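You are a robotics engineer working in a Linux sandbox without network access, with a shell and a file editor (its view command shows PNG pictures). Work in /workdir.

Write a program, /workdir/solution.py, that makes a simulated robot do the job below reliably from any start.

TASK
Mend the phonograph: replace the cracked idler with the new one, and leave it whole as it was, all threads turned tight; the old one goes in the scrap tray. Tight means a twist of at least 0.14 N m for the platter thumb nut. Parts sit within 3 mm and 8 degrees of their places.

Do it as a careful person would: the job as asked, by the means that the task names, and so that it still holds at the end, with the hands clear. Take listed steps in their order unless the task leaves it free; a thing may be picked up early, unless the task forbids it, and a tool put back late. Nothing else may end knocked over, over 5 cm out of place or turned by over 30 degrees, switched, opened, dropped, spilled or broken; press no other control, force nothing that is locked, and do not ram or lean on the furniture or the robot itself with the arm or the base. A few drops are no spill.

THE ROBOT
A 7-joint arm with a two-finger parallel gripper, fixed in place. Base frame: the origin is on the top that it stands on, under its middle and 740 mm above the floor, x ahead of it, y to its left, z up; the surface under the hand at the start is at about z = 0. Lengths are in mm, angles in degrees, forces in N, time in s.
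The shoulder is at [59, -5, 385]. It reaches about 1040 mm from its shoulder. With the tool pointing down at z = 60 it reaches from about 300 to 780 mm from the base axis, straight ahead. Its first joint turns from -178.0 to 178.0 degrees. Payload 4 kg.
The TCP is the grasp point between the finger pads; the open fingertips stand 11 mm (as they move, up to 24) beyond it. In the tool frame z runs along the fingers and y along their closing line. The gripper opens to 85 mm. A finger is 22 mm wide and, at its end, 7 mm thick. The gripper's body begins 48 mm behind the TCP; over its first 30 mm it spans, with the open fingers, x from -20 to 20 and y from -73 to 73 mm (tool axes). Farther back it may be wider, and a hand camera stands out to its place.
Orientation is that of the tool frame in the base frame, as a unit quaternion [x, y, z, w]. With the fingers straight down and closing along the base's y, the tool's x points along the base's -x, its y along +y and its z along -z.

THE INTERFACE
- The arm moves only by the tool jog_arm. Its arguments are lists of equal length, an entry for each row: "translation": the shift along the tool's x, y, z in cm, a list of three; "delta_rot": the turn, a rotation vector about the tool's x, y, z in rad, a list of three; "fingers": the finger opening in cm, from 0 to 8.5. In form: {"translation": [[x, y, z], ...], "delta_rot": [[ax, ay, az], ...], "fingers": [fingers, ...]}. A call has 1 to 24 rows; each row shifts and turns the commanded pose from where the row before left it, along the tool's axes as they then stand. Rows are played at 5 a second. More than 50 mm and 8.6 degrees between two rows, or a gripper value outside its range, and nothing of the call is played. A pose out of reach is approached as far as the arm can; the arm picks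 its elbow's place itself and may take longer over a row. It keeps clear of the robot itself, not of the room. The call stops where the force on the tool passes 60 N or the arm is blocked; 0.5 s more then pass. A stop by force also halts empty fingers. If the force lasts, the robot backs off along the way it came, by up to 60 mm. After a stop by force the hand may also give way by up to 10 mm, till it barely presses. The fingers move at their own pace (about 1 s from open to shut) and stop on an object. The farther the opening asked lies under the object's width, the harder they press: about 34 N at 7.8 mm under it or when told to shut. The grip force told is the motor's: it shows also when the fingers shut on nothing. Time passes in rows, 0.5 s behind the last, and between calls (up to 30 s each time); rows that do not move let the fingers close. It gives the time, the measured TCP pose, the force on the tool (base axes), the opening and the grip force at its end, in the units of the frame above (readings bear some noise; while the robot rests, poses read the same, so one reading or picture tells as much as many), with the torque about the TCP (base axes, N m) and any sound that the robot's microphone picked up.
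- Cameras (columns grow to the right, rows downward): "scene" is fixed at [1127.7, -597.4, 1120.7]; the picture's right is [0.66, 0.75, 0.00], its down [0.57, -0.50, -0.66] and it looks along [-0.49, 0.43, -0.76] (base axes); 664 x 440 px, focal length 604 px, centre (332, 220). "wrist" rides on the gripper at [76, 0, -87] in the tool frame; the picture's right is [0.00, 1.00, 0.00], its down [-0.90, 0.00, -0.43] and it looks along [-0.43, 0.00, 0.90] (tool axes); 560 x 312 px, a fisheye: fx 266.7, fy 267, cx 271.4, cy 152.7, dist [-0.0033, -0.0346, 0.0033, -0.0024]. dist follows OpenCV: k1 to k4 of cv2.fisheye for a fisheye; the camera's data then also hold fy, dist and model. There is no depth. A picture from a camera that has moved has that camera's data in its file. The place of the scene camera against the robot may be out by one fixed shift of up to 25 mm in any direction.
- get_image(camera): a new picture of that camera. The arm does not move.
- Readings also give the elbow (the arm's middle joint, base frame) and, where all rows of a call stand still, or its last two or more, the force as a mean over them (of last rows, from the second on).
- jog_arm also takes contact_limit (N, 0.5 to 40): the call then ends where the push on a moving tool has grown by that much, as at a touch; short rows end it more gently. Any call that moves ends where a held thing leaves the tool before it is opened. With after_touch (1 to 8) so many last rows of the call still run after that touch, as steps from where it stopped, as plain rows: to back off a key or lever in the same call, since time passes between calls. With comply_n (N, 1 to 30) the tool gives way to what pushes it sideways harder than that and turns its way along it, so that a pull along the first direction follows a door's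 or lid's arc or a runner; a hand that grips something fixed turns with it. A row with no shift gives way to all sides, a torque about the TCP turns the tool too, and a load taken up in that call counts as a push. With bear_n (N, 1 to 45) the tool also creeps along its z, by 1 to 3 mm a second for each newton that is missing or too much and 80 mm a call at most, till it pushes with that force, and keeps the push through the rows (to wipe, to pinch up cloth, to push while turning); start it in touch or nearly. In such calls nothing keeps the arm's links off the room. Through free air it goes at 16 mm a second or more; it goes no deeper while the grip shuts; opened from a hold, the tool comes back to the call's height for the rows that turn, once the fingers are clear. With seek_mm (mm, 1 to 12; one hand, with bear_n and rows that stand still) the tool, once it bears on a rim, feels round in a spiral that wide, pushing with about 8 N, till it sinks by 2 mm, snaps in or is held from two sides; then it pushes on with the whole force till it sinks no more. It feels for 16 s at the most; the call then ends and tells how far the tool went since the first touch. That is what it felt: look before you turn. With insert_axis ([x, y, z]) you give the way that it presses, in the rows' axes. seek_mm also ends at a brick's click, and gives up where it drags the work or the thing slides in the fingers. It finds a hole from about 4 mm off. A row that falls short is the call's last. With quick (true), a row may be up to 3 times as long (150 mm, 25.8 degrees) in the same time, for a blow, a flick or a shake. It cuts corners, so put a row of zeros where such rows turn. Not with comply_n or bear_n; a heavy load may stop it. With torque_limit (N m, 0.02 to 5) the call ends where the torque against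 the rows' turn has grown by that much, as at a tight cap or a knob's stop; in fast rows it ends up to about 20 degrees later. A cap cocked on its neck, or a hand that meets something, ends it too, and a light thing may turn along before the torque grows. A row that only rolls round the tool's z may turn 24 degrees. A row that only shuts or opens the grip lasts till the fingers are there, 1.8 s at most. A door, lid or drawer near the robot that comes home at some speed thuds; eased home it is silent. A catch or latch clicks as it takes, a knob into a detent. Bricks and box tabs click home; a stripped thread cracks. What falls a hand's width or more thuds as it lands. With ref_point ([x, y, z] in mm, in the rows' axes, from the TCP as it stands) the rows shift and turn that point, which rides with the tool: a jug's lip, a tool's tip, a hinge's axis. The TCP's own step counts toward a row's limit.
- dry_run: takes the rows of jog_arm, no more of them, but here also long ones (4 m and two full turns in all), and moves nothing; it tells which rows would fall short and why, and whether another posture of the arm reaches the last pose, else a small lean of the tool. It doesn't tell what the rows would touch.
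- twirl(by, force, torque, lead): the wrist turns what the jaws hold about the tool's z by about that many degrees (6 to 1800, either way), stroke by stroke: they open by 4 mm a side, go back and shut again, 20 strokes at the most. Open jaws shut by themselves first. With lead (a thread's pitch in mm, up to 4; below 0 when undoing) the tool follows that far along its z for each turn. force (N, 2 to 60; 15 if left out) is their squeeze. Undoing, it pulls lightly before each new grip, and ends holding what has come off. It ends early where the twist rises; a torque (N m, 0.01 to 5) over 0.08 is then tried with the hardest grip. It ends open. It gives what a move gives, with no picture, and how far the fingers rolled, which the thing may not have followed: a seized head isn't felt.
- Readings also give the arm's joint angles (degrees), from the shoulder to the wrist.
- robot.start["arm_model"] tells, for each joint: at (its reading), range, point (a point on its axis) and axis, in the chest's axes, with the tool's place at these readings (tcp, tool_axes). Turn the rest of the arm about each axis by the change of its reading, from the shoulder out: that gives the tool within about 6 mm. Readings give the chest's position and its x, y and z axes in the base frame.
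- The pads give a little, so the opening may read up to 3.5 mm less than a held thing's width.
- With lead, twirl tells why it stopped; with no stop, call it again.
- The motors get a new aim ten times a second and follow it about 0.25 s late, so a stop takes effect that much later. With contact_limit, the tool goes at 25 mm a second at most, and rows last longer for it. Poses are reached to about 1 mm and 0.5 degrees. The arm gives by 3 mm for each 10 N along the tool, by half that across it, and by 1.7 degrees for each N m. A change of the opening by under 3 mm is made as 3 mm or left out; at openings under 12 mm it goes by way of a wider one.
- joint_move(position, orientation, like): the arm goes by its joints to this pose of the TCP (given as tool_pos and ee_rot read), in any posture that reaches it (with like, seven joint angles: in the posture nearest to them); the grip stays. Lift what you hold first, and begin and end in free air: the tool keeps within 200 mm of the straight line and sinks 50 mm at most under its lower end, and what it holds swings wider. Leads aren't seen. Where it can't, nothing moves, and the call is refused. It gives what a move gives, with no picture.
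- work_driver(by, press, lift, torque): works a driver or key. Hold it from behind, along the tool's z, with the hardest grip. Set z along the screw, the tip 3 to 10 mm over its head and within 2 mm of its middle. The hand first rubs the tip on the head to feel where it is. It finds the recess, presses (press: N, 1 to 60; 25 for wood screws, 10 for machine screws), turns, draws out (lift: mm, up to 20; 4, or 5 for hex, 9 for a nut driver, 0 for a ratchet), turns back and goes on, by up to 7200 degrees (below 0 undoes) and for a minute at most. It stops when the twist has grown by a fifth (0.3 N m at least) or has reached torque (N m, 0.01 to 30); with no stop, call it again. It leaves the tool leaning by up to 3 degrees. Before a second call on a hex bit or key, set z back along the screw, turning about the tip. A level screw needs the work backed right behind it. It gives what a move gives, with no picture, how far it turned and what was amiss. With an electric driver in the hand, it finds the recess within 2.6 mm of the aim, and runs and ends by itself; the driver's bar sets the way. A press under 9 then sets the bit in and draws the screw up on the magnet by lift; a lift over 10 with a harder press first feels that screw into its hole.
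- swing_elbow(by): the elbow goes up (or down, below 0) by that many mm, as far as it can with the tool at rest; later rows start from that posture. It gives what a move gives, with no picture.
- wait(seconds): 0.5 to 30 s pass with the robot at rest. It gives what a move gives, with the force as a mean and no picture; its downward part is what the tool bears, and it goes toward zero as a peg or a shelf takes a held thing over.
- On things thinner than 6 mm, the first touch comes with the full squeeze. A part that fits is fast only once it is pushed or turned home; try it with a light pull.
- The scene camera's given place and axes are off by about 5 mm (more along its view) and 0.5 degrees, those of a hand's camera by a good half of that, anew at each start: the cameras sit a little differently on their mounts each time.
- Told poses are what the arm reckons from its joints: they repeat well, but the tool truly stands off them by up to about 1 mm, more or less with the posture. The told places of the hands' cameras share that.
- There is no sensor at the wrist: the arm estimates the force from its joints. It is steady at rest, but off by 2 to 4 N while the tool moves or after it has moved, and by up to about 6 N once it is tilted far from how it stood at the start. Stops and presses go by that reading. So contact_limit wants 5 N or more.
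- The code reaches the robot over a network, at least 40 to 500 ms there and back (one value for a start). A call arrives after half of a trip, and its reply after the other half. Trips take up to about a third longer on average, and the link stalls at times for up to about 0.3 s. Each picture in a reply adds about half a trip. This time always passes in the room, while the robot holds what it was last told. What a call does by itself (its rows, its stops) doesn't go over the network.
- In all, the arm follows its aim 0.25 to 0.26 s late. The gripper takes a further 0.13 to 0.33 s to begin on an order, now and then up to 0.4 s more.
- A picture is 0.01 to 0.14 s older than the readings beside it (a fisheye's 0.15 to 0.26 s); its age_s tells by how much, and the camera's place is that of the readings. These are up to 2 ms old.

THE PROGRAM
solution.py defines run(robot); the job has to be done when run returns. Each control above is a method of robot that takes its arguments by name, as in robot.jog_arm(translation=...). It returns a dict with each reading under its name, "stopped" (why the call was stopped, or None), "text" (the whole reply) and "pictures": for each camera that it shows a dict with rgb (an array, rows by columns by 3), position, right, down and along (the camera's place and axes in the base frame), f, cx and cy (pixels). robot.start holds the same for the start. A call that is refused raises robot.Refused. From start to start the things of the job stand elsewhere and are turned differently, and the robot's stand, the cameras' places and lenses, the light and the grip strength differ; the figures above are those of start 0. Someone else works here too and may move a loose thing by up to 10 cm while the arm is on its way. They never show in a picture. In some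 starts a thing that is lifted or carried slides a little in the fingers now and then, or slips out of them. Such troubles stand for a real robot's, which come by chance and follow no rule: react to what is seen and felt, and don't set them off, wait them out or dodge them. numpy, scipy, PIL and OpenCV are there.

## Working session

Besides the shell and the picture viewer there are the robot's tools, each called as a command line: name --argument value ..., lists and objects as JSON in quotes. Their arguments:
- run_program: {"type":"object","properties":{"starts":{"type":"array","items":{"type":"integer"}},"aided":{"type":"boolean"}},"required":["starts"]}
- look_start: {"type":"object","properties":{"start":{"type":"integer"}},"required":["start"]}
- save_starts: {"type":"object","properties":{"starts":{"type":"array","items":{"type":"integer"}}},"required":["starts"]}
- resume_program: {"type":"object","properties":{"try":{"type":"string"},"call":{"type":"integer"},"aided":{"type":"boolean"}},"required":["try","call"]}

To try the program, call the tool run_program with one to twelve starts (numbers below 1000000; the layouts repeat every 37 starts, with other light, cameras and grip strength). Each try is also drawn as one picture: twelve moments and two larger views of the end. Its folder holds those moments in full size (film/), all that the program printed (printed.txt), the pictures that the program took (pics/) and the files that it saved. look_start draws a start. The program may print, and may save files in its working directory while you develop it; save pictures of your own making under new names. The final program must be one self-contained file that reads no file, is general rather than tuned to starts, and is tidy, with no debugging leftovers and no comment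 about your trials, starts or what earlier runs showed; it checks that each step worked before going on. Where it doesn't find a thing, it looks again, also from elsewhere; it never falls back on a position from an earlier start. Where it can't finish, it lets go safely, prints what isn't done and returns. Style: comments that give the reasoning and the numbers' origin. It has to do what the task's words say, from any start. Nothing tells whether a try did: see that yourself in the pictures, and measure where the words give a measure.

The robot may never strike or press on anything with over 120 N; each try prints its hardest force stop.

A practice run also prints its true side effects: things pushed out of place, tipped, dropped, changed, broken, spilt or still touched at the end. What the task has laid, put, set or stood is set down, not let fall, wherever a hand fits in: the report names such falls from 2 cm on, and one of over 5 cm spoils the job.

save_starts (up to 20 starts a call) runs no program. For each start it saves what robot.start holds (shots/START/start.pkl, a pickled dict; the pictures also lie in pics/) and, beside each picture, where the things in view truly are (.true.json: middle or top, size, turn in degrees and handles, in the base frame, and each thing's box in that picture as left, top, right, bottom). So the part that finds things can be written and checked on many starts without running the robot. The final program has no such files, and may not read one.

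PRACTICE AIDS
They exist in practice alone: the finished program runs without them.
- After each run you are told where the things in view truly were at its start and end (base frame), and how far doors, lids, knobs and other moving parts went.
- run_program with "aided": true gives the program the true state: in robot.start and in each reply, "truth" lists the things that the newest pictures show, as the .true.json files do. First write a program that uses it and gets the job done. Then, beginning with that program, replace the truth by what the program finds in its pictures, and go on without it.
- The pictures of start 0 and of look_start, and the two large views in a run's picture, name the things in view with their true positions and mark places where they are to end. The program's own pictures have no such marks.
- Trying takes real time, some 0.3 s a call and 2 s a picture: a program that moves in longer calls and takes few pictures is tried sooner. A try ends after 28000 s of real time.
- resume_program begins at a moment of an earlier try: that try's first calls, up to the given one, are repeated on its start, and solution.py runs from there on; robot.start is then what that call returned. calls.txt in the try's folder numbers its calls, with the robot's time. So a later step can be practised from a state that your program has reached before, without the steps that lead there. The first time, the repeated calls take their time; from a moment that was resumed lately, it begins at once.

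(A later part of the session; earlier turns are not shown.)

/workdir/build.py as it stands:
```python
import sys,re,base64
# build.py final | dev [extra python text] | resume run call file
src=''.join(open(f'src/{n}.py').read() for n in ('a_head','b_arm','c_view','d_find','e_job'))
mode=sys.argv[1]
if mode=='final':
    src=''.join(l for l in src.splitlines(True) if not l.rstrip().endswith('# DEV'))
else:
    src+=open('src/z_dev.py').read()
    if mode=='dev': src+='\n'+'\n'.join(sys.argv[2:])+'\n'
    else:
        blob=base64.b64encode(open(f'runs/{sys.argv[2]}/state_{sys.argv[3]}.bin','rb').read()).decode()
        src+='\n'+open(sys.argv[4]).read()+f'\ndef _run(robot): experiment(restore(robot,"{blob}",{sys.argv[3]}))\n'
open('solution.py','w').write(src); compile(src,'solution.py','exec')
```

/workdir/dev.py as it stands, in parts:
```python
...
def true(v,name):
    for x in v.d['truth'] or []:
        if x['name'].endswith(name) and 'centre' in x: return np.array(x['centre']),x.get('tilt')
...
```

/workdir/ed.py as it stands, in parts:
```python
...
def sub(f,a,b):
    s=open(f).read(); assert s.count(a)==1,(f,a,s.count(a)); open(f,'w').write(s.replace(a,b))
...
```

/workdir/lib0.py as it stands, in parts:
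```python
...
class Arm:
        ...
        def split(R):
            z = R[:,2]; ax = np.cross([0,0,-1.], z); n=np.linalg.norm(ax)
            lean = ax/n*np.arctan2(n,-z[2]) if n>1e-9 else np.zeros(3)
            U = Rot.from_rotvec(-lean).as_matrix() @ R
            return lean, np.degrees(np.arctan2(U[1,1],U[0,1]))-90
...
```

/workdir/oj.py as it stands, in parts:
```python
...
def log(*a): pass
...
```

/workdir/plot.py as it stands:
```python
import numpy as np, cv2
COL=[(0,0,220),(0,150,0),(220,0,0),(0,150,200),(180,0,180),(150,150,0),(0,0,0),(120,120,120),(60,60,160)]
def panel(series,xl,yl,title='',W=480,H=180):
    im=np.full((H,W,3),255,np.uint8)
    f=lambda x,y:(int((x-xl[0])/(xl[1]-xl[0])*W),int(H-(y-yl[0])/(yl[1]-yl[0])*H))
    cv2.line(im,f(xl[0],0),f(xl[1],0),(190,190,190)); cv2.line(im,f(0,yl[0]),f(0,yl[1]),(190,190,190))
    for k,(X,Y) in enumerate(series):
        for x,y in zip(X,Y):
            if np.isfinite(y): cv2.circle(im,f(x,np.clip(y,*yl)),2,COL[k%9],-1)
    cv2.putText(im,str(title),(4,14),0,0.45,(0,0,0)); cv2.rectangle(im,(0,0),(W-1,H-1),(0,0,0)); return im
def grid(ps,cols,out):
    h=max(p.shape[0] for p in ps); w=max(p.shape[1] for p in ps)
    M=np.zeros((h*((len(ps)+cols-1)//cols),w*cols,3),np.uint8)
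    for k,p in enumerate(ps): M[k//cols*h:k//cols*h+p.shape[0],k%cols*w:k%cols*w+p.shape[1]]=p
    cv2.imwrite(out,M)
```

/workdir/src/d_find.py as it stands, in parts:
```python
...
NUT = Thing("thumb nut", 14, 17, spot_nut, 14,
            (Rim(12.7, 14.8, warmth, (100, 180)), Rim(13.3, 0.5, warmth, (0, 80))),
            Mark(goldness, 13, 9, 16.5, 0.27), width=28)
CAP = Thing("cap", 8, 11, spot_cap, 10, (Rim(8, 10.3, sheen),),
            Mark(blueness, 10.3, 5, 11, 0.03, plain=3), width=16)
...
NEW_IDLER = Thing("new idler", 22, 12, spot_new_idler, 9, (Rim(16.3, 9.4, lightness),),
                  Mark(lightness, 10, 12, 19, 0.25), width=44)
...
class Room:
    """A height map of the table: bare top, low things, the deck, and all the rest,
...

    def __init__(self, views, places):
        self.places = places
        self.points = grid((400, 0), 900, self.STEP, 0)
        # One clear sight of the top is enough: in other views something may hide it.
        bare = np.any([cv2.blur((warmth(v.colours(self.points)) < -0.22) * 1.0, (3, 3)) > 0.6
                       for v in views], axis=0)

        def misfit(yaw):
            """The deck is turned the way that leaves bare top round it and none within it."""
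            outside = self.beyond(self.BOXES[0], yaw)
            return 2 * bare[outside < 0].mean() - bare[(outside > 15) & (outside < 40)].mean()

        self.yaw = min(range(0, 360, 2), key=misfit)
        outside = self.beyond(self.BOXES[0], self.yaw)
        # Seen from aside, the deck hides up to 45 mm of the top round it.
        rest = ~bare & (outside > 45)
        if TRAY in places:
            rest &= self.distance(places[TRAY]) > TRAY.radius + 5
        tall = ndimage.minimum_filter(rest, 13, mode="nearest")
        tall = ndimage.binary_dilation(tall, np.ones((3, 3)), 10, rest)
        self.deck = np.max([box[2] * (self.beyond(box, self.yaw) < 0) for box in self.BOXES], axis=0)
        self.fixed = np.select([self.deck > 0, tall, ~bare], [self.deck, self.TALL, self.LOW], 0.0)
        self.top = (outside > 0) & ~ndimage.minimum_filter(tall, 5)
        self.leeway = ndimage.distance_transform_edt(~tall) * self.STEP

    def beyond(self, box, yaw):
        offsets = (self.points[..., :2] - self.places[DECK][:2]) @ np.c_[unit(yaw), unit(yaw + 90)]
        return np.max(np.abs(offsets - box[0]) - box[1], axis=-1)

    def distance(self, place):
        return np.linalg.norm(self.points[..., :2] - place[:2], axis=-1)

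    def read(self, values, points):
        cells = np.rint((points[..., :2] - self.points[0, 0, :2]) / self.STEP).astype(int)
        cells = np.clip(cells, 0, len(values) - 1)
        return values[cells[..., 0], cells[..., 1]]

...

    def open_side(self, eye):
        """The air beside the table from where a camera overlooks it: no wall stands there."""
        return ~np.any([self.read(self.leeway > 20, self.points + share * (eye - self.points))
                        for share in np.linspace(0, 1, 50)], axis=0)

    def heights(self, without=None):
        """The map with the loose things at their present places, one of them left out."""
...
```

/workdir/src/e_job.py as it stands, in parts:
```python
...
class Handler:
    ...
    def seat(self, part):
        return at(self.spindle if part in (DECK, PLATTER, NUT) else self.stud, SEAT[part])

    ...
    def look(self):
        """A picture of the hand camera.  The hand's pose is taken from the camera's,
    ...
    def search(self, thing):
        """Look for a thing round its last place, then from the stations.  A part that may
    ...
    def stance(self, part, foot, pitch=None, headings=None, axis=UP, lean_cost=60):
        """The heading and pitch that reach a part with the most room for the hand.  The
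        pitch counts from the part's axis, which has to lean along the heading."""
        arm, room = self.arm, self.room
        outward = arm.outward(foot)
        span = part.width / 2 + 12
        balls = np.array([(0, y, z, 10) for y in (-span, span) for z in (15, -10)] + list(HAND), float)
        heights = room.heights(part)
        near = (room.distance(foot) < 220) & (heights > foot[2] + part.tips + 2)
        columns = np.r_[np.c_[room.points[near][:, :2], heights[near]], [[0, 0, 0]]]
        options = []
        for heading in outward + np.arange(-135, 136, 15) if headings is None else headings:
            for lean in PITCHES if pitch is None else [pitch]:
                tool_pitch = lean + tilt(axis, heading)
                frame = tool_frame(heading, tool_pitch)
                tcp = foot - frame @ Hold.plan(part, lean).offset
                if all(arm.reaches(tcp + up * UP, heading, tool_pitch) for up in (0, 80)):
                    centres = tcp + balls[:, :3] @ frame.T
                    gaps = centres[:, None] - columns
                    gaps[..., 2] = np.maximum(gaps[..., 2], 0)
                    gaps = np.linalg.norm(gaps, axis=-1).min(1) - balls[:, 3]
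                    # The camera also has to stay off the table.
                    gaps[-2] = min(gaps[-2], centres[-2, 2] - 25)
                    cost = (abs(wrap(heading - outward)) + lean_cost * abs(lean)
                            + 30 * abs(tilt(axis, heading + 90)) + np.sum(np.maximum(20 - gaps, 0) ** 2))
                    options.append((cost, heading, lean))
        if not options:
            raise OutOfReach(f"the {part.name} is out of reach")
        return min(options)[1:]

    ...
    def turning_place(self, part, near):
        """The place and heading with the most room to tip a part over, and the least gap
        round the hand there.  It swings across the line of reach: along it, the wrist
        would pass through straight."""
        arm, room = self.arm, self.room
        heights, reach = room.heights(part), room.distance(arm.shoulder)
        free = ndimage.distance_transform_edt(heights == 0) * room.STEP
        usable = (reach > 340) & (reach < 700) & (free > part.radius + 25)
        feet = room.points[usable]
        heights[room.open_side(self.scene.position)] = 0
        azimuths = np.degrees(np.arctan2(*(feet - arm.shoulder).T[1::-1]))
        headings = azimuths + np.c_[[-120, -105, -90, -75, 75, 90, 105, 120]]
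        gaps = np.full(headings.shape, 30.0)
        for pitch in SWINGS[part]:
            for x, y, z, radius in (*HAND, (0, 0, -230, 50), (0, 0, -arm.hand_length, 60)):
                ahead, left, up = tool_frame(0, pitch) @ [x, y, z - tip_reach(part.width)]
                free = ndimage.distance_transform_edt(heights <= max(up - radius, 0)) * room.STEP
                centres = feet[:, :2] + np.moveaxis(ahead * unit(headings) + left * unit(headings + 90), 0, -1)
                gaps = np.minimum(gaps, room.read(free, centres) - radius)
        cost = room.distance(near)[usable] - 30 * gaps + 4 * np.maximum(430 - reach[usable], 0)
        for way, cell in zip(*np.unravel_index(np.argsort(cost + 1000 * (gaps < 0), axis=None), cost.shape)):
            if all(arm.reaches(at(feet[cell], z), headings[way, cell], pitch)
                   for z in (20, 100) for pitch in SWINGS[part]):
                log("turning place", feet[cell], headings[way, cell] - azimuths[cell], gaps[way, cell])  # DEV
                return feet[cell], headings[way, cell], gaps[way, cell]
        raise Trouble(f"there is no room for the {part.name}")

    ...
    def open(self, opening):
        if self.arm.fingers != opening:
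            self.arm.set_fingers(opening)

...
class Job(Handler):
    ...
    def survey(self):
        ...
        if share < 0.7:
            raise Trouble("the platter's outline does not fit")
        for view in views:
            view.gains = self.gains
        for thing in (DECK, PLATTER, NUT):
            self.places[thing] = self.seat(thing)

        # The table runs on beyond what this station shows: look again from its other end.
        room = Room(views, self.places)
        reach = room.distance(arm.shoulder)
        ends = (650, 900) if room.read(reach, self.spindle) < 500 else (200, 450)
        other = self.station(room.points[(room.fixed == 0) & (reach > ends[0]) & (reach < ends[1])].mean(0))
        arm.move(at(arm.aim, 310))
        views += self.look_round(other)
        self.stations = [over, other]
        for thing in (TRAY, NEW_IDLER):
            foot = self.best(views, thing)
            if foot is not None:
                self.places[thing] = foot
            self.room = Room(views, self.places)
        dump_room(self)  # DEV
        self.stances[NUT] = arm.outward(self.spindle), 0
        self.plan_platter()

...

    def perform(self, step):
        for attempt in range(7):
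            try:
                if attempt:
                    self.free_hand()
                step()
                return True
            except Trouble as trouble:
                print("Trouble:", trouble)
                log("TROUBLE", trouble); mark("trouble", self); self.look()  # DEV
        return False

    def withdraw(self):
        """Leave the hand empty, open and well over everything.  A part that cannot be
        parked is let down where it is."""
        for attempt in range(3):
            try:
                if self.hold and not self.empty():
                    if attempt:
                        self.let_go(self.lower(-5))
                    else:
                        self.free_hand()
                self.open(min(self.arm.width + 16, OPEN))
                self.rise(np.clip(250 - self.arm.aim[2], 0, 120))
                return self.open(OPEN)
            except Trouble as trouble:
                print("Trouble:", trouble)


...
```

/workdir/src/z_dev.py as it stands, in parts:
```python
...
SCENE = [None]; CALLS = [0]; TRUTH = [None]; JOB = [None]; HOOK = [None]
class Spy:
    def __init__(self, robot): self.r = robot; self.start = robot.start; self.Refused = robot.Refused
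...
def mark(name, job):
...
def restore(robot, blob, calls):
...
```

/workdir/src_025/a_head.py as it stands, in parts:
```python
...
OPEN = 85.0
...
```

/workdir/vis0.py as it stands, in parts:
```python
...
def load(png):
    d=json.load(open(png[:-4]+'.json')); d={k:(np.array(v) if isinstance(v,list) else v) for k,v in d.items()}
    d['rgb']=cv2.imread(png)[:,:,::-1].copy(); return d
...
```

```bash
cd /workdir && cat src/z_dev.py drops.py; cat src/c_view.py
```

```text
import pickle, time, traceback, warnings
warnings.simplefilter("ignore")
SCENE = [None]; CALLS = [0]; TRUTH = [None]; JOB = [None]; HOOK = [None]
class Spy:
    def __init__(self, robot): self.r = robot; self.start = robot.start; self.Refused = robot.Refused
    def __getattr__(self, name):
        def call(**kw):
            return HOOK[0](real, name, kw) if HOOK[0] else real(**kw)
        def real(**kw):
            CALLS[0] += 1
            reply = getattr(self.r, name)(**kw)
            t = reply.get("text", "")
            if "tool_pos" in reply:
                with open("trace.txt", "a") as o: o.write(f"{CALLS[0]} {name} t={reply['time_s']} p={reply['tool_pos']} j={reply['joint angles']} e={reply['elbow']} f={reply['wrist_force']} m={reply['moment']} w={reply['grip_width']} g={reply['grip_force']} {reply['stopped'] or ''}\n")
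            if "heard" in t: log("HEARD", name, t[t.index("heard"):][:40].replace("\n", " "))
            if reply.get("stopped") and "contact_limit" not in kw and name != "twirl": log("STOPPED", name, reply["stopped"])
            TRUTH[:] = [reply.get("truth")]
            if CALLS[0] > 1100: raise RuntimeError("too many calls")
            if name == "get_image" and "truth" in reply:
                log("   truth", [(x["name"].split()[-2:], x.get("centre", x.get("top")), x.get("tilt")) for x in reply["truth"] if "deck" not in x["name"] and "leaflet" not in x["name"]])
            return reply
        return call
def log(*a):
    f = lambda x: str(np.round(np.asarray(x, float), 2).tolist()) if isinstance(x, (np.ndarray, float, np.floating)) else str(x)
    with open("log.txt", "a") as o: o.write(f"{CALLS[0]:3d} " + " ".join(map(f, a)) + "\n")
def mark(name, job):
    JOB[:] = [job]
    log("==", name, "t=", job.arm.reply["time_s"])
    d = {k: v for k, v in job.__dict__.items() if k not in ("robot", "arm", "room", "places", "hold", "stances", "missed", "scene")}
    d["scene_eye"] = job.scene.position
    d["stances"] = {t.name: p for t, p in job.stances.items()}; d["leeway"] = job.room and job.room.leeway.astype(np.int16); d["yaw"] = job.room and job.room.yaw
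    d["places"] = {t.name: p for t, p in job.places.items()}
    d["hold"] = job.hold and (job.hold.part.name, job.hold.pitch, job.hold.offset, job.hold.seen)
    d["fixed"] = job.room and job.room.fixed.astype(np.int16); d["top"] = job.room and job.room.top
    d["arm"] = {k: v for k, v in job.arm.__dict__.items() if k not in ("robot", "reply")}
    d["arm"]["reply"] = {k: v for k, v in job.arm.reply.items() if k != "pictures"}
    import zlib
    open(f"state_{CALLS[0]}.bin", "wb").write(zlib.compress(pickle.dumps(d)))
def restore(robot, blob, calls):
    import zlib, base64
    d = pickle.loads(zlib.decompress(base64.b64decode(blob))); CALLS[0] = calls
    T = {t.name: t for t in globals().values() if isinstance(t, Thing)}
    job = Job.__new__(Job); job.__dict__.update(d); job.robot = robot
    job.arm = Arm.__new__(Arm); job.arm.__dict__.update(d["arm"]); job.arm.robot = robot; job.arm.snaps = 0
    job.places = {T[n]: p for n, p in d["places"].items()}
    job.scene = type('S', (), dict(position=d.get('scene_eye', SCENE[0])))
    job.missed = {}; JOB[:] = [job]
    job.stances = {T[n]: p for n, p in d["stances"].items()}
    job.hold = d["hold"] and Hold(T[d["hold"][0]], *d["hold"][1:])
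    job.room = Room.__new__(Room); job.room.places = job.places; job.room.fixed = d["fixed"].astype(float); job.room.top = d.get("top", job.room.fixed < 100)
    job.room.leeway = d["leeway"].astype(float); job.room.yaw = d["yaw"]
    job.room.points = grid((400, 0), 900, Room.STEP, 0)
    job.room.deck = np.where((job.room.fixed > 30) & (job.room.fixed < 200), job.room.fixed, 0)
    return job
def keep(job, view):
    open(f"view_{CALLS[0]}.bin", "wb").write(pickle.dumps(dict(pic={k: (cv2.imencode(".png", np.asarray(v, np.uint8))[1].tobytes() if k == "rgb" else v) for k, v in view.lens.items()}, mount=job.mount, gains=job.gains, hand=view.hand, truth=TRUTH[0], hold=job.hold and (job.hold.part.name, job.hold.pitch, job.hold.offset), places={t.name: p for t, p in job.places.items()})))
def dump_room(job):
    H = job.room.heights(); cv2.imwrite("room.png", cv2.applyColorMap((np.sqrt(H / 300) * 255).astype(np.uint8), cv2.COLORMAP_JET)[::-1, ::-1])
_run = run
def run(robot):
    try: _run(Spy(robot))
    except Exception: log(traceback.format_exc()); print("EXC", traceback.format_exc()[-300:])
# dev only: lets parts fall at random rows of a carry, to exercise the recovery
RNG = [None]; DROPS = {}
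def drop_hook(real, name, kw):
    job = JOB[0]
    if name == "jog_arm" and job and job.hold and "contact_limit" not in kw and kw["fingers"][0] == 0:
        if RNG[0] is None: RNG[0] = np.random.default_rng(int(abs(job.spindle[0]) * 1000) + SEED)
        part = job.hold.part; steps = np.linalg.norm(kw["translation"], axis=1)
        hits = np.flatnonzero((RNG[0].random(len(steps)) < HAZARD) & (steps > 0.3))
        if len(hits) and DROPS.get(part, 0) < MAXDROPS and job.holds(part):
            DROPS[part] = DROPS.get(part, 0) + 1; k = hits[0]
            cut = {key: list(v[:k + 3]) for key, v in kw.items()}
            cut["fingers"] = [0] * k + [part.width / 10 + 0.8] * (len(cut["fingers"]) - k)
            real(**cut)
            reply = real(translation=[[0, 0, 0]] * 3, delta_rot=[[0, 0, 0]] * 3, fingers=[part.width / 10 + 0.8] * 3)
            reply["stopped"] = "DROPPED"; log("DROPPED", part.name, reply["tool_pos"]); return reply
    return real(**kw)
HOOK[0] = drop_hook


# ------------------------------------------------------------------ pictures

class View:
    """A picture and its camera.  `mount` corrects the told pose by a shift (mm) and a
    turn (rad) in the camera's own axes, `gains` take out the colour cast, and `hand`
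    (TCP, tool frame, opening) tells what the fingers hide."""

    def __init__(self, picture, mount=np.zeros(6), gains=np.ones(3), hand=None):
        self.lens, self.gains, self.hand = picture, gains, hand
        self.told_position = np.array(picture["position"], float)
        self.told_axes = np.array([picture[k] for k in ("right", "down", "along")], float)
        self.rgb = np.asarray(picture["rgb"], np.float32)
        self.set_mount(mount)

    def set_mount(self, mount):
        self.position = self.told_position + mount[:3] @ self.told_axes
        self.axes = Rot.from_rotvec(mount[3:]).as_matrix() @ self.told_axes

    def behind_fingers(self, points):
        """Whether a line of sight meets the palm, a finger (11 mm either side of the
        tool's middle) or the links that slope back from it.  The margins are 3 mm."""
        tcp, frame, opening = self.hand
        eye, rays = (self.position - tcp) @ frame, (points - self.position) @ frame
        hidden = np.zeros(points.shape[:-1], bool)
        for x in (11, 4, -4, -11):
            share = (x - eye[0]) / np.minimum(rays[..., 0], -1e-6)
            aside = np.abs(eye[1] + share * rays[..., 1]) - opening / 2
            z = eye[2] + share * rays[..., 2]
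            finger = (aside > -3) & (z < tip_reach(opening) + 3 - 1.2 * np.maximum(aside - 12, 0))
            hidden |= (share < 1) & (finger | (z < -35))
        return hidden

    def colours(self, points):
        """RGB at a 2-D array of base-frame points; NaN where they are out of sight."""
        lens = self.lens
        q = (points - self.position) @ self.axes.T
        off_axis = np.hypot(q[..., 0], q[..., 1]) + 1e-9
        angle = np.arctan2(off_axis, q[..., 2])
        if "dist" in lens:
            scale = angle * np.polyval([*lens["dist"][::-1], 1], angle ** 2) / off_axis
        else:
            scale = 1 / np.maximum(q[..., 2], 1e-6)
        # The told centre counts from a pixel's corner, the array from its middle.
        u = lens["f"] * scale * q[..., 0] + lens["cx"] - 0.5
        v = lens.get("fy", lens["f"]) * scale * q[..., 1] + lens["cy"] - 0.5
        rows, columns = self.rgb.shape[:2]
        # The fisheye's image circle ends 63 degrees off its axis.
        seen = (angle < np.radians(61)) & (u > 1) & (u < columns - 2) & (v > 1) & (v < rows - 2)
        if self.hand:
            seen &= ~self.behind_fingers(points)
        rgb = cv2.remap(self.rgb, u.astype(np.float32), v.astype(np.float32), cv2.INTER_CUBIC)
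        # Glare has lost the colour cast, so the gains fade out there.  A few grey levels
        # are added so that grain in the dark does not pass for colour.
        gains = 1 + (self.gains - 1) * (1 - glare(rgb)[..., None])
        return np.where(seen[..., None], np.maximum(rgb, 0) * gains + 5, np.nan)


def lightness(rgb):
    return np.log(rgb.mean(-1))


def darkness(rgb):
    return -lightness(rgb)


def warmth(rgb):
    """With the platter's mat taken as grey: table -0.3 to -0.5, steel and the black
    hand -0.15 to 0, the deck's plate 0.1, brass and the tray over 0.5."""
    return np.log(rgb[..., 0] / rgb[..., 2])


def redness(rgb):
    return np.log(rgb[..., 0] / rgb[..., 1])


def yellowness(rgb):
    """Over 0.3 for the tray, also where it glares; under 0.15 for wood and the plate."""
    return np.log(rgb[..., 1] ** 2 / (rgb[..., 0] * rgb[..., 2]))


def goldness(rgb):
    return warmth(rgb) + yellowness(rgb)


def blueness(rgb):
    """The blue light alone: in it steel outshines the cream plate even where both glare."""
    return np.log(rgb[..., 2])


def glare(rgb):
    return ramp(np.minimum(rgb[..., 0], rgb[..., 1]), 225, 250)


def ramp(values, low, high):
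    return np.clip((values - low) / (high - low), 0, 1)


def grid(centre, half, step, z):
    """Points of a level square round `centre`; the first index runs along x."""
    ticks = np.arange(-half, half + step / 2, step)
    x, y = np.meshgrid(centre[0] + ticks, centre[1] + ticks, indexing="ij")
    return np.stack([x, y, np.full_like(x, z, float)], -1)


def ring_mean(values, inner, outer, step):
    """The mean over a ring round each cell; NaN where under 60 % of it is in view."""
    reach = np.arange(-int(outer / step), int(outer / step) + 1) * step
    radius = np.hypot(*np.meshgrid(reach, reach))
    ring = ((radius >= inner) & (radius <= outer)).astype(np.float32)
    total, share = (cv2.filter2D(v.astype(np.float32), -1, ring / ring.sum(),
                                 borderType=cv2.BORDER_CONSTANT)
                    for v in (np.nan_to_num(values), np.isfinite(values)))
    return np.where(share > 0.6, total / np.maximum(share, 0.6), np.nan)


def overlay(views, feature, points, hides=lambda eye, points: False):
    """A feature's mean over the views that show a point, two at least.  What lies at the
    points' height stays sharp in it, and all else is blurred."""
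    values = np.array([np.where(hides(view.position, points), np.nan, feature(view.colours(points)))
                       for view in views])
    count = np.isfinite(values).sum(0)
    return np.where(count > 1, np.nansum(values, 0) / np.maximum(count, 1), np.nan)


@dataclass(frozen=True)
class Mark:
    """What shows a small part on any ground: at `height` over its foot, `feature` falls
    from radius `inner` to `outer` all round.  `contrast` lies between the least fall on
    the part and the greatest on other things; `plain` asks for an even top as well."""
    feature: object
    height: float
    inner: float
    outer: float
    contrast: float
    plain: float = 0.0

    def scores(self, views, feet, step, hides):
        """Over 1 where the part stands.  Two of 16 directions may be hidden."""
        mean = cv2.GaussianBlur(overlay(views, self.feature, feet + self.height * UP, hides), (3, 3), 0.6)
        inside, outside = (np.array([ndimage.shift(mean, radius / step * unit(angle), order=1, cval=np.nan)
                                     for angle in np.arange(0, 360, 22.5)])
                           for radius in (self.inner, self.outer))
        fall = np.sort(np.nan_to_num(inside - outside), axis=0)[2]
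        return np.nan_to_num(fall / (self.contrast + self.plain * inside.std(0)))


@dataclass(frozen=True)
class Rim:
    """A level circle on a part, across which `feature` falls going outward.  It shows
    between the angles `arc`, counted either way from the side that faces the camera."""
    radius: float
    height: float
    feature: object
    arc: tuple = (0, 180)

    def edges(self, view, foot, window, axis=UP):
        """Outward normals, and how far along each the steepest fall lies (NaN: none)."""
        angles = np.arange(-178, 180, 4)
        angles = angles[(abs(angles) >= self.arc[0]) & (abs(angles) <= self.arc[1])]
        normals = unit(angles + bearing(view.position - foot)).T
        normals = Rot.align_vectors([axis], [UP])[0].apply(np.c_[normals, np.zeros(len(angles))])
        offsets, step = np.linspace(-window, window, 41, retstep=True)
        points = foot + self.height * axis + normals[:, None] * (self.radius + offsets)[:, None]
        profile = self.feature(view.colours(points))
        seen = np.isfinite(profile).all(1)
        if not seen.any():
            return normals[seen], np.zeros(0)
        fall = -ndimage.gaussian_filter1d(profile[seen], max(1, 0.5 / step), order=1, mode="nearest")
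        peak = fall.argmax(1)
        inner = np.clip(peak, 1, 39)
        before, top, after = (fall[np.arange(len(fall)), inner + k] for k in (-1, 0, 1))
        found = offsets[inner] + step * (before - after) / (2 * (before - 2 * top + after) - 1e-9)
        return normals[seen], np.where((peak == inner) & (top > 0.03 * step), found, np.nan)


def fit_rims(view, rims, foot):
    """The place of a part, refined on its rims, and the share of them that it explains."""
    foot = np.array(foot, float)
    for window in (max(4.0, rims[0].radius / 7), 3.0, 2.0):
        normals, offsets = map(np.concatenate, zip(*(r.edges(view, foot, window) for r in rims)))
        found = np.isfinite(offsets)
        if found.sum() < 20:
            return foot, 0.0
        # Blur moves an edge the same way all round, so a common growth is fitted too.
        model = np.c_[normals[found, :2], np.ones(found.sum())]
        fit = optimize.least_squares(lambda x: np.r_[model @ x - offsets[found], x[2]],
                                     np.zeros(3), loss="cauchy", f_scale=window / 8)
        foot[:2] += fit.x[:2]
    return foot, np.sum(np.abs(fit.fun[:-1]) < 0.5) / len(offsets)


def fit_circle(eyes, rays, radius, middle, axis, scale):
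    """The circle of that radius which these lines of sight graze: its middle, its axis,
    and the spokes from the middle to where the lines meet its plane."""
    def spokes(x):
        normal = np.r_[x[3:], 1]
        return eyes + rays * ((x[:3] - eyes) @ normal / (rays @ normal))[:, None] - x[:3]

    x = optimize.least_squares(lambda x: np.r_[np.linalg.norm(spokes(x), axis=1) - radius, x[3:]],
                               np.r_[middle, axis[:2] / axis[2]], loss="cauchy", f_scale=scale,
                               x_scale=[1, 1, 1, 0.02, 0.02]).x
    return x[:3], np.r_[x[3:], 1] / np.linalg.norm(np.r_[x[3:], 1]), spokes(x)
```

```bash
cd /workdir && grep -E "^(24[4-9]) " runs/035_start13/log.txt | grep truth | cut -c1-400; grep -E "^(46[4-9]|470) " runs/035_start7/trace.txt | cut -c1-220; cat oj.py | head -40
```

```text
244    truth [(['new', 'idler'], [690.0, -208.0, 6.0], 0), (['phonograph', 'platter'], [295.0, -204.0, 24.0], 0), (['idler', 'cap'], [516.0, -273.0, 6.0], 0), (['thumb', 'nut'], [554.0, -257.0, 9.0], 180), (['cracked', 'idler'], [421.0, -64.0, 69.0], 0), (['scrap', 'tray'], [833.0, -14.0, 4.0], None), (['scrap', 'tray'], [833.0, -14.0, 11.0], 0)]
247    truth [(['new', 'idler'], [690.0, -208.0, 6.0], 0), (['phonograph', 'platter'], [295.0, -204.0, 24.0], 0), (['idler', 'cap'], [516.0, -273.0, 6.0], 0), (['thumb', 'nut'], [554.0, -257.0, 9.0], 180), (['scrap', 'tray'], [833.0, -14.0, 4.0], None), (['scrap', 'tray'], [833.0, -14.0, 11.0], 0)]
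464 jog_arm t=873.4 p=[495.4, -159.9, 229.9] j=[-60.5, 69.9, -92.0, 96.5, 69.9, 89.6, 87.3] e=[242.9, -348.1, 534.9] f=[0.2, 0.0, -0.1] m=[0.2, 0.15, -0.01] w=60.0 g=0.2 
465 jog_arm t=879.0 p=[483.0, -206.4, 109.8] j=[-43.8, 69.6, -60.9, 118.4, 104.2, 84.8, -105.0] e=[337.0, -278.0, 537.0] f=[-0.1, -0.9, 1.5] m=[0.3, 0.06, 0.16] w=60.0 g=0.1 
466 jog_arm t=881.4 p=[482.7, -206.4, 64.1] j=[-36.9, 81.1, -55.6, 118.5, 115.4, 97.8, -160.8] e=[386.9, -256.1, 454.9] f=[-0.3, -1.0, 1.5] m=[0.28, -0.1, 0.22] w=60.0 g=0.0 
468 jog_arm t=885.4 p=[490.2, -234.6, 36.1] j=[-39.9, 83.4, -52.5, 115.4, 120.6, 94.4, -157.9] e=[375.1, -273.9, 438.0] f=[0.2, -1.2, 0.8] m=[0.25, 0.02, 0.28] w=60.0 g=0.1 stopped in row 16: the force on the tool change
469 jog_arm t=886.2 p=[489.9, -232.3, 37.0] j=[-39.5, 83.4, -52.6, 115.6, 120.3, 94.7, -158.3] e=[376.8, -271.8, 438.1] f=[0.1, -1.2, 0.2] m=[0.13, 0.08, 0.14] w=60.0 g=0.1 
470 jog_arm t=888.2 p=[489.9, -232.0, 37.7] j=[-39.5, 83.4, -52.6, 115.6, 120.3, 94.8, -158.3] e=[376.8, -272.0, 438.8] f=[0.4, -1.2, 0.2] m=[0.15, 0.11, 0.17] w=0.0 g=26.3 
# offline job rebuilt from a saved state
import sys,glob,json,warnings,os,re,pickle,zlib,base64; warnings.simplefilter('ignore')
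exec(''.join(open(f'src/{n}.py').read() for n in ('a_head','b_arm','c_view','d_find','e_job','z_dev')))
from plot import grid as mont
def log(*a): pass
THINGS={t.name:t for t in list(globals().values()) if isinstance(t,Thing)}
def view(run,call):
    d=pickle.load(open(f'runs/{run}/view_{call}.bin','rb')); p=d['pic']; p['rgb']=cv2.imdecode(np.frombuffer(p['rgb'],np.uint8),1)
    v=View(p,d['mount'],d['gains'],d['hand']); v.d=d; return v
def calls(run,kind='view'): return sorted(int(f.split('_')[-1][:-4]) for f in glob.glob(f'runs/{run}/{kind}_*.bin'))
class R: start=None
def job_at(run,call):
    k=[c for c in calls(run,'state') if c<=call][-1]
    job=restore(R,base64.b64encode(open(f'runs/{run}/state_{k}.bin','rb').read()),k)
    v=view(run,[c for c in calls(run) if c<=call][-1]); job.places.clear(); job.places.update({THINGS[n]:p for n,p in v.d['places'].items()}); job.hold=None
    return job
def cases(pat='02[57]_*'):
    out=[]; seen=set()
    for r in sorted(glob.glob('runs/'+pat)):
        for m in re.finditer(r'(\d+) LANDED ([a-z ]+) \((?:array\()?\[(.*?)\]\)?, (\d+)\) near \[(.*?)\]',open(r+'/log.txt').read()):
            c=np.array(eval(m[3]),float); key=(r,tuple(c))
            if key not in seen and c[2]>0: out.append((r[5:],int(m[1]),THINGS[m[2]],c,int(m[4]),at(eval(m[5]),0)))
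            seen.add(key)
    return out
def far(r,k): return [view(r,j) for j in calls(r) if k-9<=j<=k]
def close(r,k): return [view(r,j) for j in calls(r) if k<j<=k+7][:3]
def ortho(v,c,half,res,z): return np.nan_to_num(v.colours(grid(c,half,res,z))).clip(0,255).astype(np.uint8)[::-1,::-1,::-1].copy()
```

View /workdir/runs/035_start7/room.png

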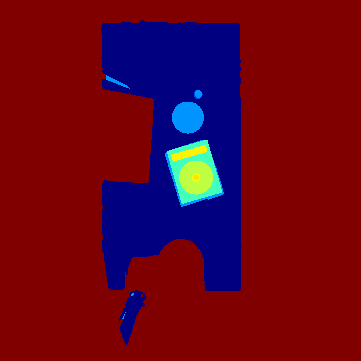

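```bash
cd /workdir && cat ed.py && cat > /tmp/e1.py <<'EOF'
import sys; sys.path.insert(0,'/workdir')
from ed import *
sub(D,'''    def __init__(self, views, places):
        self.places = places''','''    def __init__(self, views, places, scene):
        self.places = places''')
sub(D,'''        self.leeway = ndimage.distance_transform_edt(~tall) * self.STEP
''','''        self.leeway = ndimage.distance_transform_edt(~tall) * self.STEP
        # No wall stands on the side from which the scene camera overlooks the table.
        self.open_air = ~np.any([self.read(self.leeway > 20, self.points + share * (scene.position - self.points))
                                 for share in np.linspace(0, 1, 50)], axis=0) & tall
''')
sub(D,'''    def open_side(self, eye):
        """The air beside the table from where a camera overlooks it: no wall stands there."""
        return ~np.any([self.read(self.leeway > 20, self.points + share * (eye - self.points))
                        for share in np.linspace(0, 1, 50)], axis=0)

''','')
sub(J,"room = Room(views, self.places)\n        reach","room = Room(views, self.places, self.scene)\n        reach")
sub(J,"self.room = Room(views, self.places)","self.room = Room(views, self.places, self.scene)")
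sub(J,"heights[room.open_side(self.scene.position)] = 0","heights[room.open_air] = 0")
sub(J,"(heights > foot[2] + part.tips + 2)\n","(heights > foot[2] + part.tips + 2) & ~room.open_air\n")
sub(J,'''        usable = (reach > 340) & (reach < 700) & (free > part.radius + 25)
        feet = room.points[usable]
''','''        usable = (reach > 340) & (reach < 700) & (free > part.radius + 25)
        # The part moves by up to 30 mm as it topples.
        cost = room.distance(near) + 4 * np.maximum(430 - reach, 0) + 20 * np.maximum(part.radius + 50 - free, 0)
        feet = room.points[usable]
''')
sub(J,"cost = room.distance(near)[usable] - 30 * gaps + 4 * np.maximum(430 - reach[usable], 0)","cost = cost[usable] - 30 * gaps")
sub('src/z_dev.py','''    job.room.deck = np.where''','''    r = job.room; r.open_air = ~np.any([r.read(r.leeway > 20, r.points + s * (job.scene.position - r.points)) for s in np.linspace(0, 1, 50)], axis=0) & (r.leeway == 0)
    job.room.deck = np.where''')
EOF
python /tmp/e1.py && python build.py dev && cat tp1.py
```

```text
A='src/a_head.py';B='src/b_arm.py';C='src/c_view.py';D='src/d_find.py';J='src/e_job.py'
def sub(f,a,b):
    s=open(f).read(); assert s.count(a)==1,(f,a,s.count(a)); open(f,'w').write(s.replace(a,b))
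def between(f,a,b,new):
    s=open(f).read(); assert s.count(a)==1,(a,s.count(a)); i=s.index(a); k=s.index(b,i+1); open(f,'w').write(s[:i]+new+s[k:])
import oj
from oj import *
seen=set()
for r in sorted(glob.glob('runs/029*'))+sorted(glob.glob('runs/027*'))+sorted(glob.glob('runs/025*')):
    r=r[5:]; n=int(r.split('start')[1])%37
    if n in seen: continue
    L=open(f'runs/{r}/log.txt').read(); m=re.search(r'(\d+) == (scrap the|bare)',L)
    if not m: continue
    seen.add(n); oj.SCENE[0]=np.array(pickle.load(open(f'shots/{n}/start.pkl','rb'))['pictures']['scene']['position'])
    job=restore(R,base64.b64encode(open(f'runs/{r}/state_{m[1]}.bin','rb').read()),0); out=[]
    oj.log=lambda *a: out.append('%d/%d/%d'%(np.linalg.norm((a[1]-job.arm.shoulder)[:2]),a[2],a[3]))
    for part in (NUT,CAP,NEW_IDLER):
        try: job.turning_place(part,job.seat(part))
        except Trouble: out.append('NONE')
    print(n,*out,flush=True)
```

```bash
cd /workdir && cat > tp3.py <<'EOF'
import oj
from oj import *
seen=set()
for r in sorted(glob.glob('runs/029*'))+sorted(glob.glob('runs/027*'))+sorted(glob.glob('runs/025*'))+sorted(glob.glob('runs/02[0-4]*')):
    r=r[5:]; n=int(r.split('start')[1])%37
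    if n in seen or not os.path.exists(f'runs/{r}/log.txt'): continue
    L=open(f'runs/{r}/log.txt').read(); m=re.search(r'(\d+) == (scrap the|bare)',L)
    if not m: continue
    oj.SCENE[0]=np.array(pickle.load(open(f'shots/{n}/start.pkl','rb'))['pictures']['scene']['position'])
    try: job=restore(R,base64.b64encode(open(f'runs/{r}/state_{m[1]}.bin','rb').read()),0); out=[]
    except Exception as e: continue
    seen.add(n)
    lf=[x for f in glob.glob(f'shots/{n}/pics/*.true.json') for x in (lambda j: j if isinstance(j,list) else j.get('things',j))(json.load(open(f))) if 'leaflet' in x['name']]
    if lf: c=np.array(lf[0].get('centre',lf[0].get('top'))); out.append('leaflet %s open:%s'%(c[:2],job.room.open_air[job.room.distance(c)<120].mean().round(2)))
    oj.log=lambda *a: out.append('%d/%d/%d'%(np.linalg.norm((a[1]-job.arm.shoulder)[:2]),a[2],a[3]))
    for part in (NUT,CAP,NEW_IDLER):
        try: job.turning_place(part,job.seat(part))
        except Trouble: out.append('NONE')
    print(n,oj.SCENE[0].round(),*out,flush=True)
EOF
python tp3.py
```

```text
0 [1128. -597. 1121.] 554/-120/30 554/-120/30 570/-105/30
1 [ 417. -255.  850.] leaflet [257. 460.] open:0.0 672/-75/30 635/-90/30 651/75/30
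2 [1090. -400.  749.] 665/75/16 670/75/30 422/120/-14
3 [1032. -408.  887.] 429/-120/30 437/-120/30 485/-120/30
4 [1192. -472. 1120.] 568/-120/21 568/-90/30 635/-90/30
6 [  69. -521.  660.] 587/-90/30 566/-105/30 645/-90/22
7 [ 939. -432.  825.] 496/-120/5 524/-120/22 478/-120/-8
8 [995. 514. 862.] 645/-90/30 642/-90/30 649/-90/30
9 [968. 538. 762.] leaflet [ 14. 497.] open:0.0 585/-105/30 585/-105/30 651/-75/26
10 [1006.  499.  896.] leaflet [ 477. -316.] open:0.0 476/75/30 433/75/30 352/75/30
11 [1174. -407.  661.] 540/-120/30 539/-120/30 534/-120/30
13 [ 978. -494.  851.] 536/-120/30 583/-105/30 644/90/29
17 [-135. -547. 1028.] leaflet [520. 232.] open:0.0 486/-120/6 486/-120/6 466/-105/-15
20 [ 188. -418.  778.] leaflet [439. 371.] open:0.0 395/-90/0 672/-75/30 344/-120/-34
21 [1080. -218.  823.] leaflet [485. 371.] open:0.0 340/-120/30 671/-90/30 648/-75/10
24 [  93. -429.  855.] 537/-120/29 569/-120/30 585/-105/14
26 [ 404. -940.  780.] leaflet [544. -90.] open:0.0 419/-120/22 418/-119/29 365/-120/2
28 [  29. -569.  646.] 362/75/30 607/-105/30 598/-90/13
30 [1047. -434.  810.] leaflet [547. 254.] open:0.0 347/-120/30 343/-105/30 631/-90/30
33 [ -22. -596.  696.] leaflet [589. 164.] open:0.0 652/-90/30 652/-90/30 646/-75/9
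16 [1107. -806.  956.] 629/-90/30 629/-90/30 629/-75/20
18 [ 573. -862.  843.] leaflet [ 609. -215.] open:0.0 552/-119/-10 578/-105/-4 341/90/-30
22 [  47. -473.  625.] leaflet [654. 304.] open:0.0 567/-120/30 555/-120/30 605/75/24
36 [-205. -451.  649.] 539/-90/26 567/-90/30 552/-104/21
```

```bash
cd /workdir && cat > mv1.py <<'EOF'
import glob,re,numpy as np,collections
cnt=collections.Counter(); n=0; starts=set()
for f in sorted(glob.glob('runs/*/log.txt')):
    L=open(f).read(); n+=1; starts.add(f.split('start')[1].split('/')[0])
    for m in re.finditer(r'(\d+) measure ([a-z ]+) (\[.*?\]) ([\d.]+) last (\[.*?\])',L):
        d=np.linalg.norm(np.array(eval(m[3]))[:2]-np.array(eval(m[5]))[:2])
        if d>15: print(f[5:-8],m[1],m[2],round(d),m[4],'DROP' if 'DROPPED' in L or 'LANDED' in L else ''); cnt[m[2]]+=1
print(n,len(starts),cnt)
EOF
python mv1.py | tail -40
```

```text
021_start10 431 thumb nut 53 0.88 
022_start2 240 thumb nut 80 0.99 
029_start48 255 thumb nut 78 0.92 
031_start5 158 new idler 71 1.0 
034_start28 386 cap 23 0.9 
035_start13 195 cap 27 0.86 
035_start33 192 cap 25 0.99 
107 49 Counter({'thumb nut': 3, 'cap': 3, 'new idler': 1})
```

```bash
cd /workdir && cat > /tmp/e1.py <<'EOF'
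import sys; sys.path.insert(0,'/workdir')
from ed import *
sub(J,'''    def perform(self, step):
        for attempt in range(7):''','''    def perform(self, step):
        """Try a step till it works.  A refused call or a fit that breaks down on an odd
        picture is met like any other trouble, so that no part is left in the hand."""
        for attempt in range(8):''')
sub(J,'''            except Trouble as trouble:
                print("Trouble:", trouble)
                log("TROUBLE", trouble); mark("trouble", self); self.look()  # DEV''','''            except Exception as trouble:
                print("Trouble:", trouble)
                log("TROUBLE", trouble if isinstance(trouble, Trouble) else traceback.format_exc()); mark("trouble", self); self.look()  # DEV''')
sub(J,'''                return self.open(OPEN)
            except Trouble as trouble:''','''                return self.open(OPEN)
            except Exception as trouble:''')
EOF
python /tmp/e1.py && python build.py dev "SEED=1; HAZARD=0.03; MAXDROPS=2" "$(cat drops.py)"
```

```text
(no output)
```

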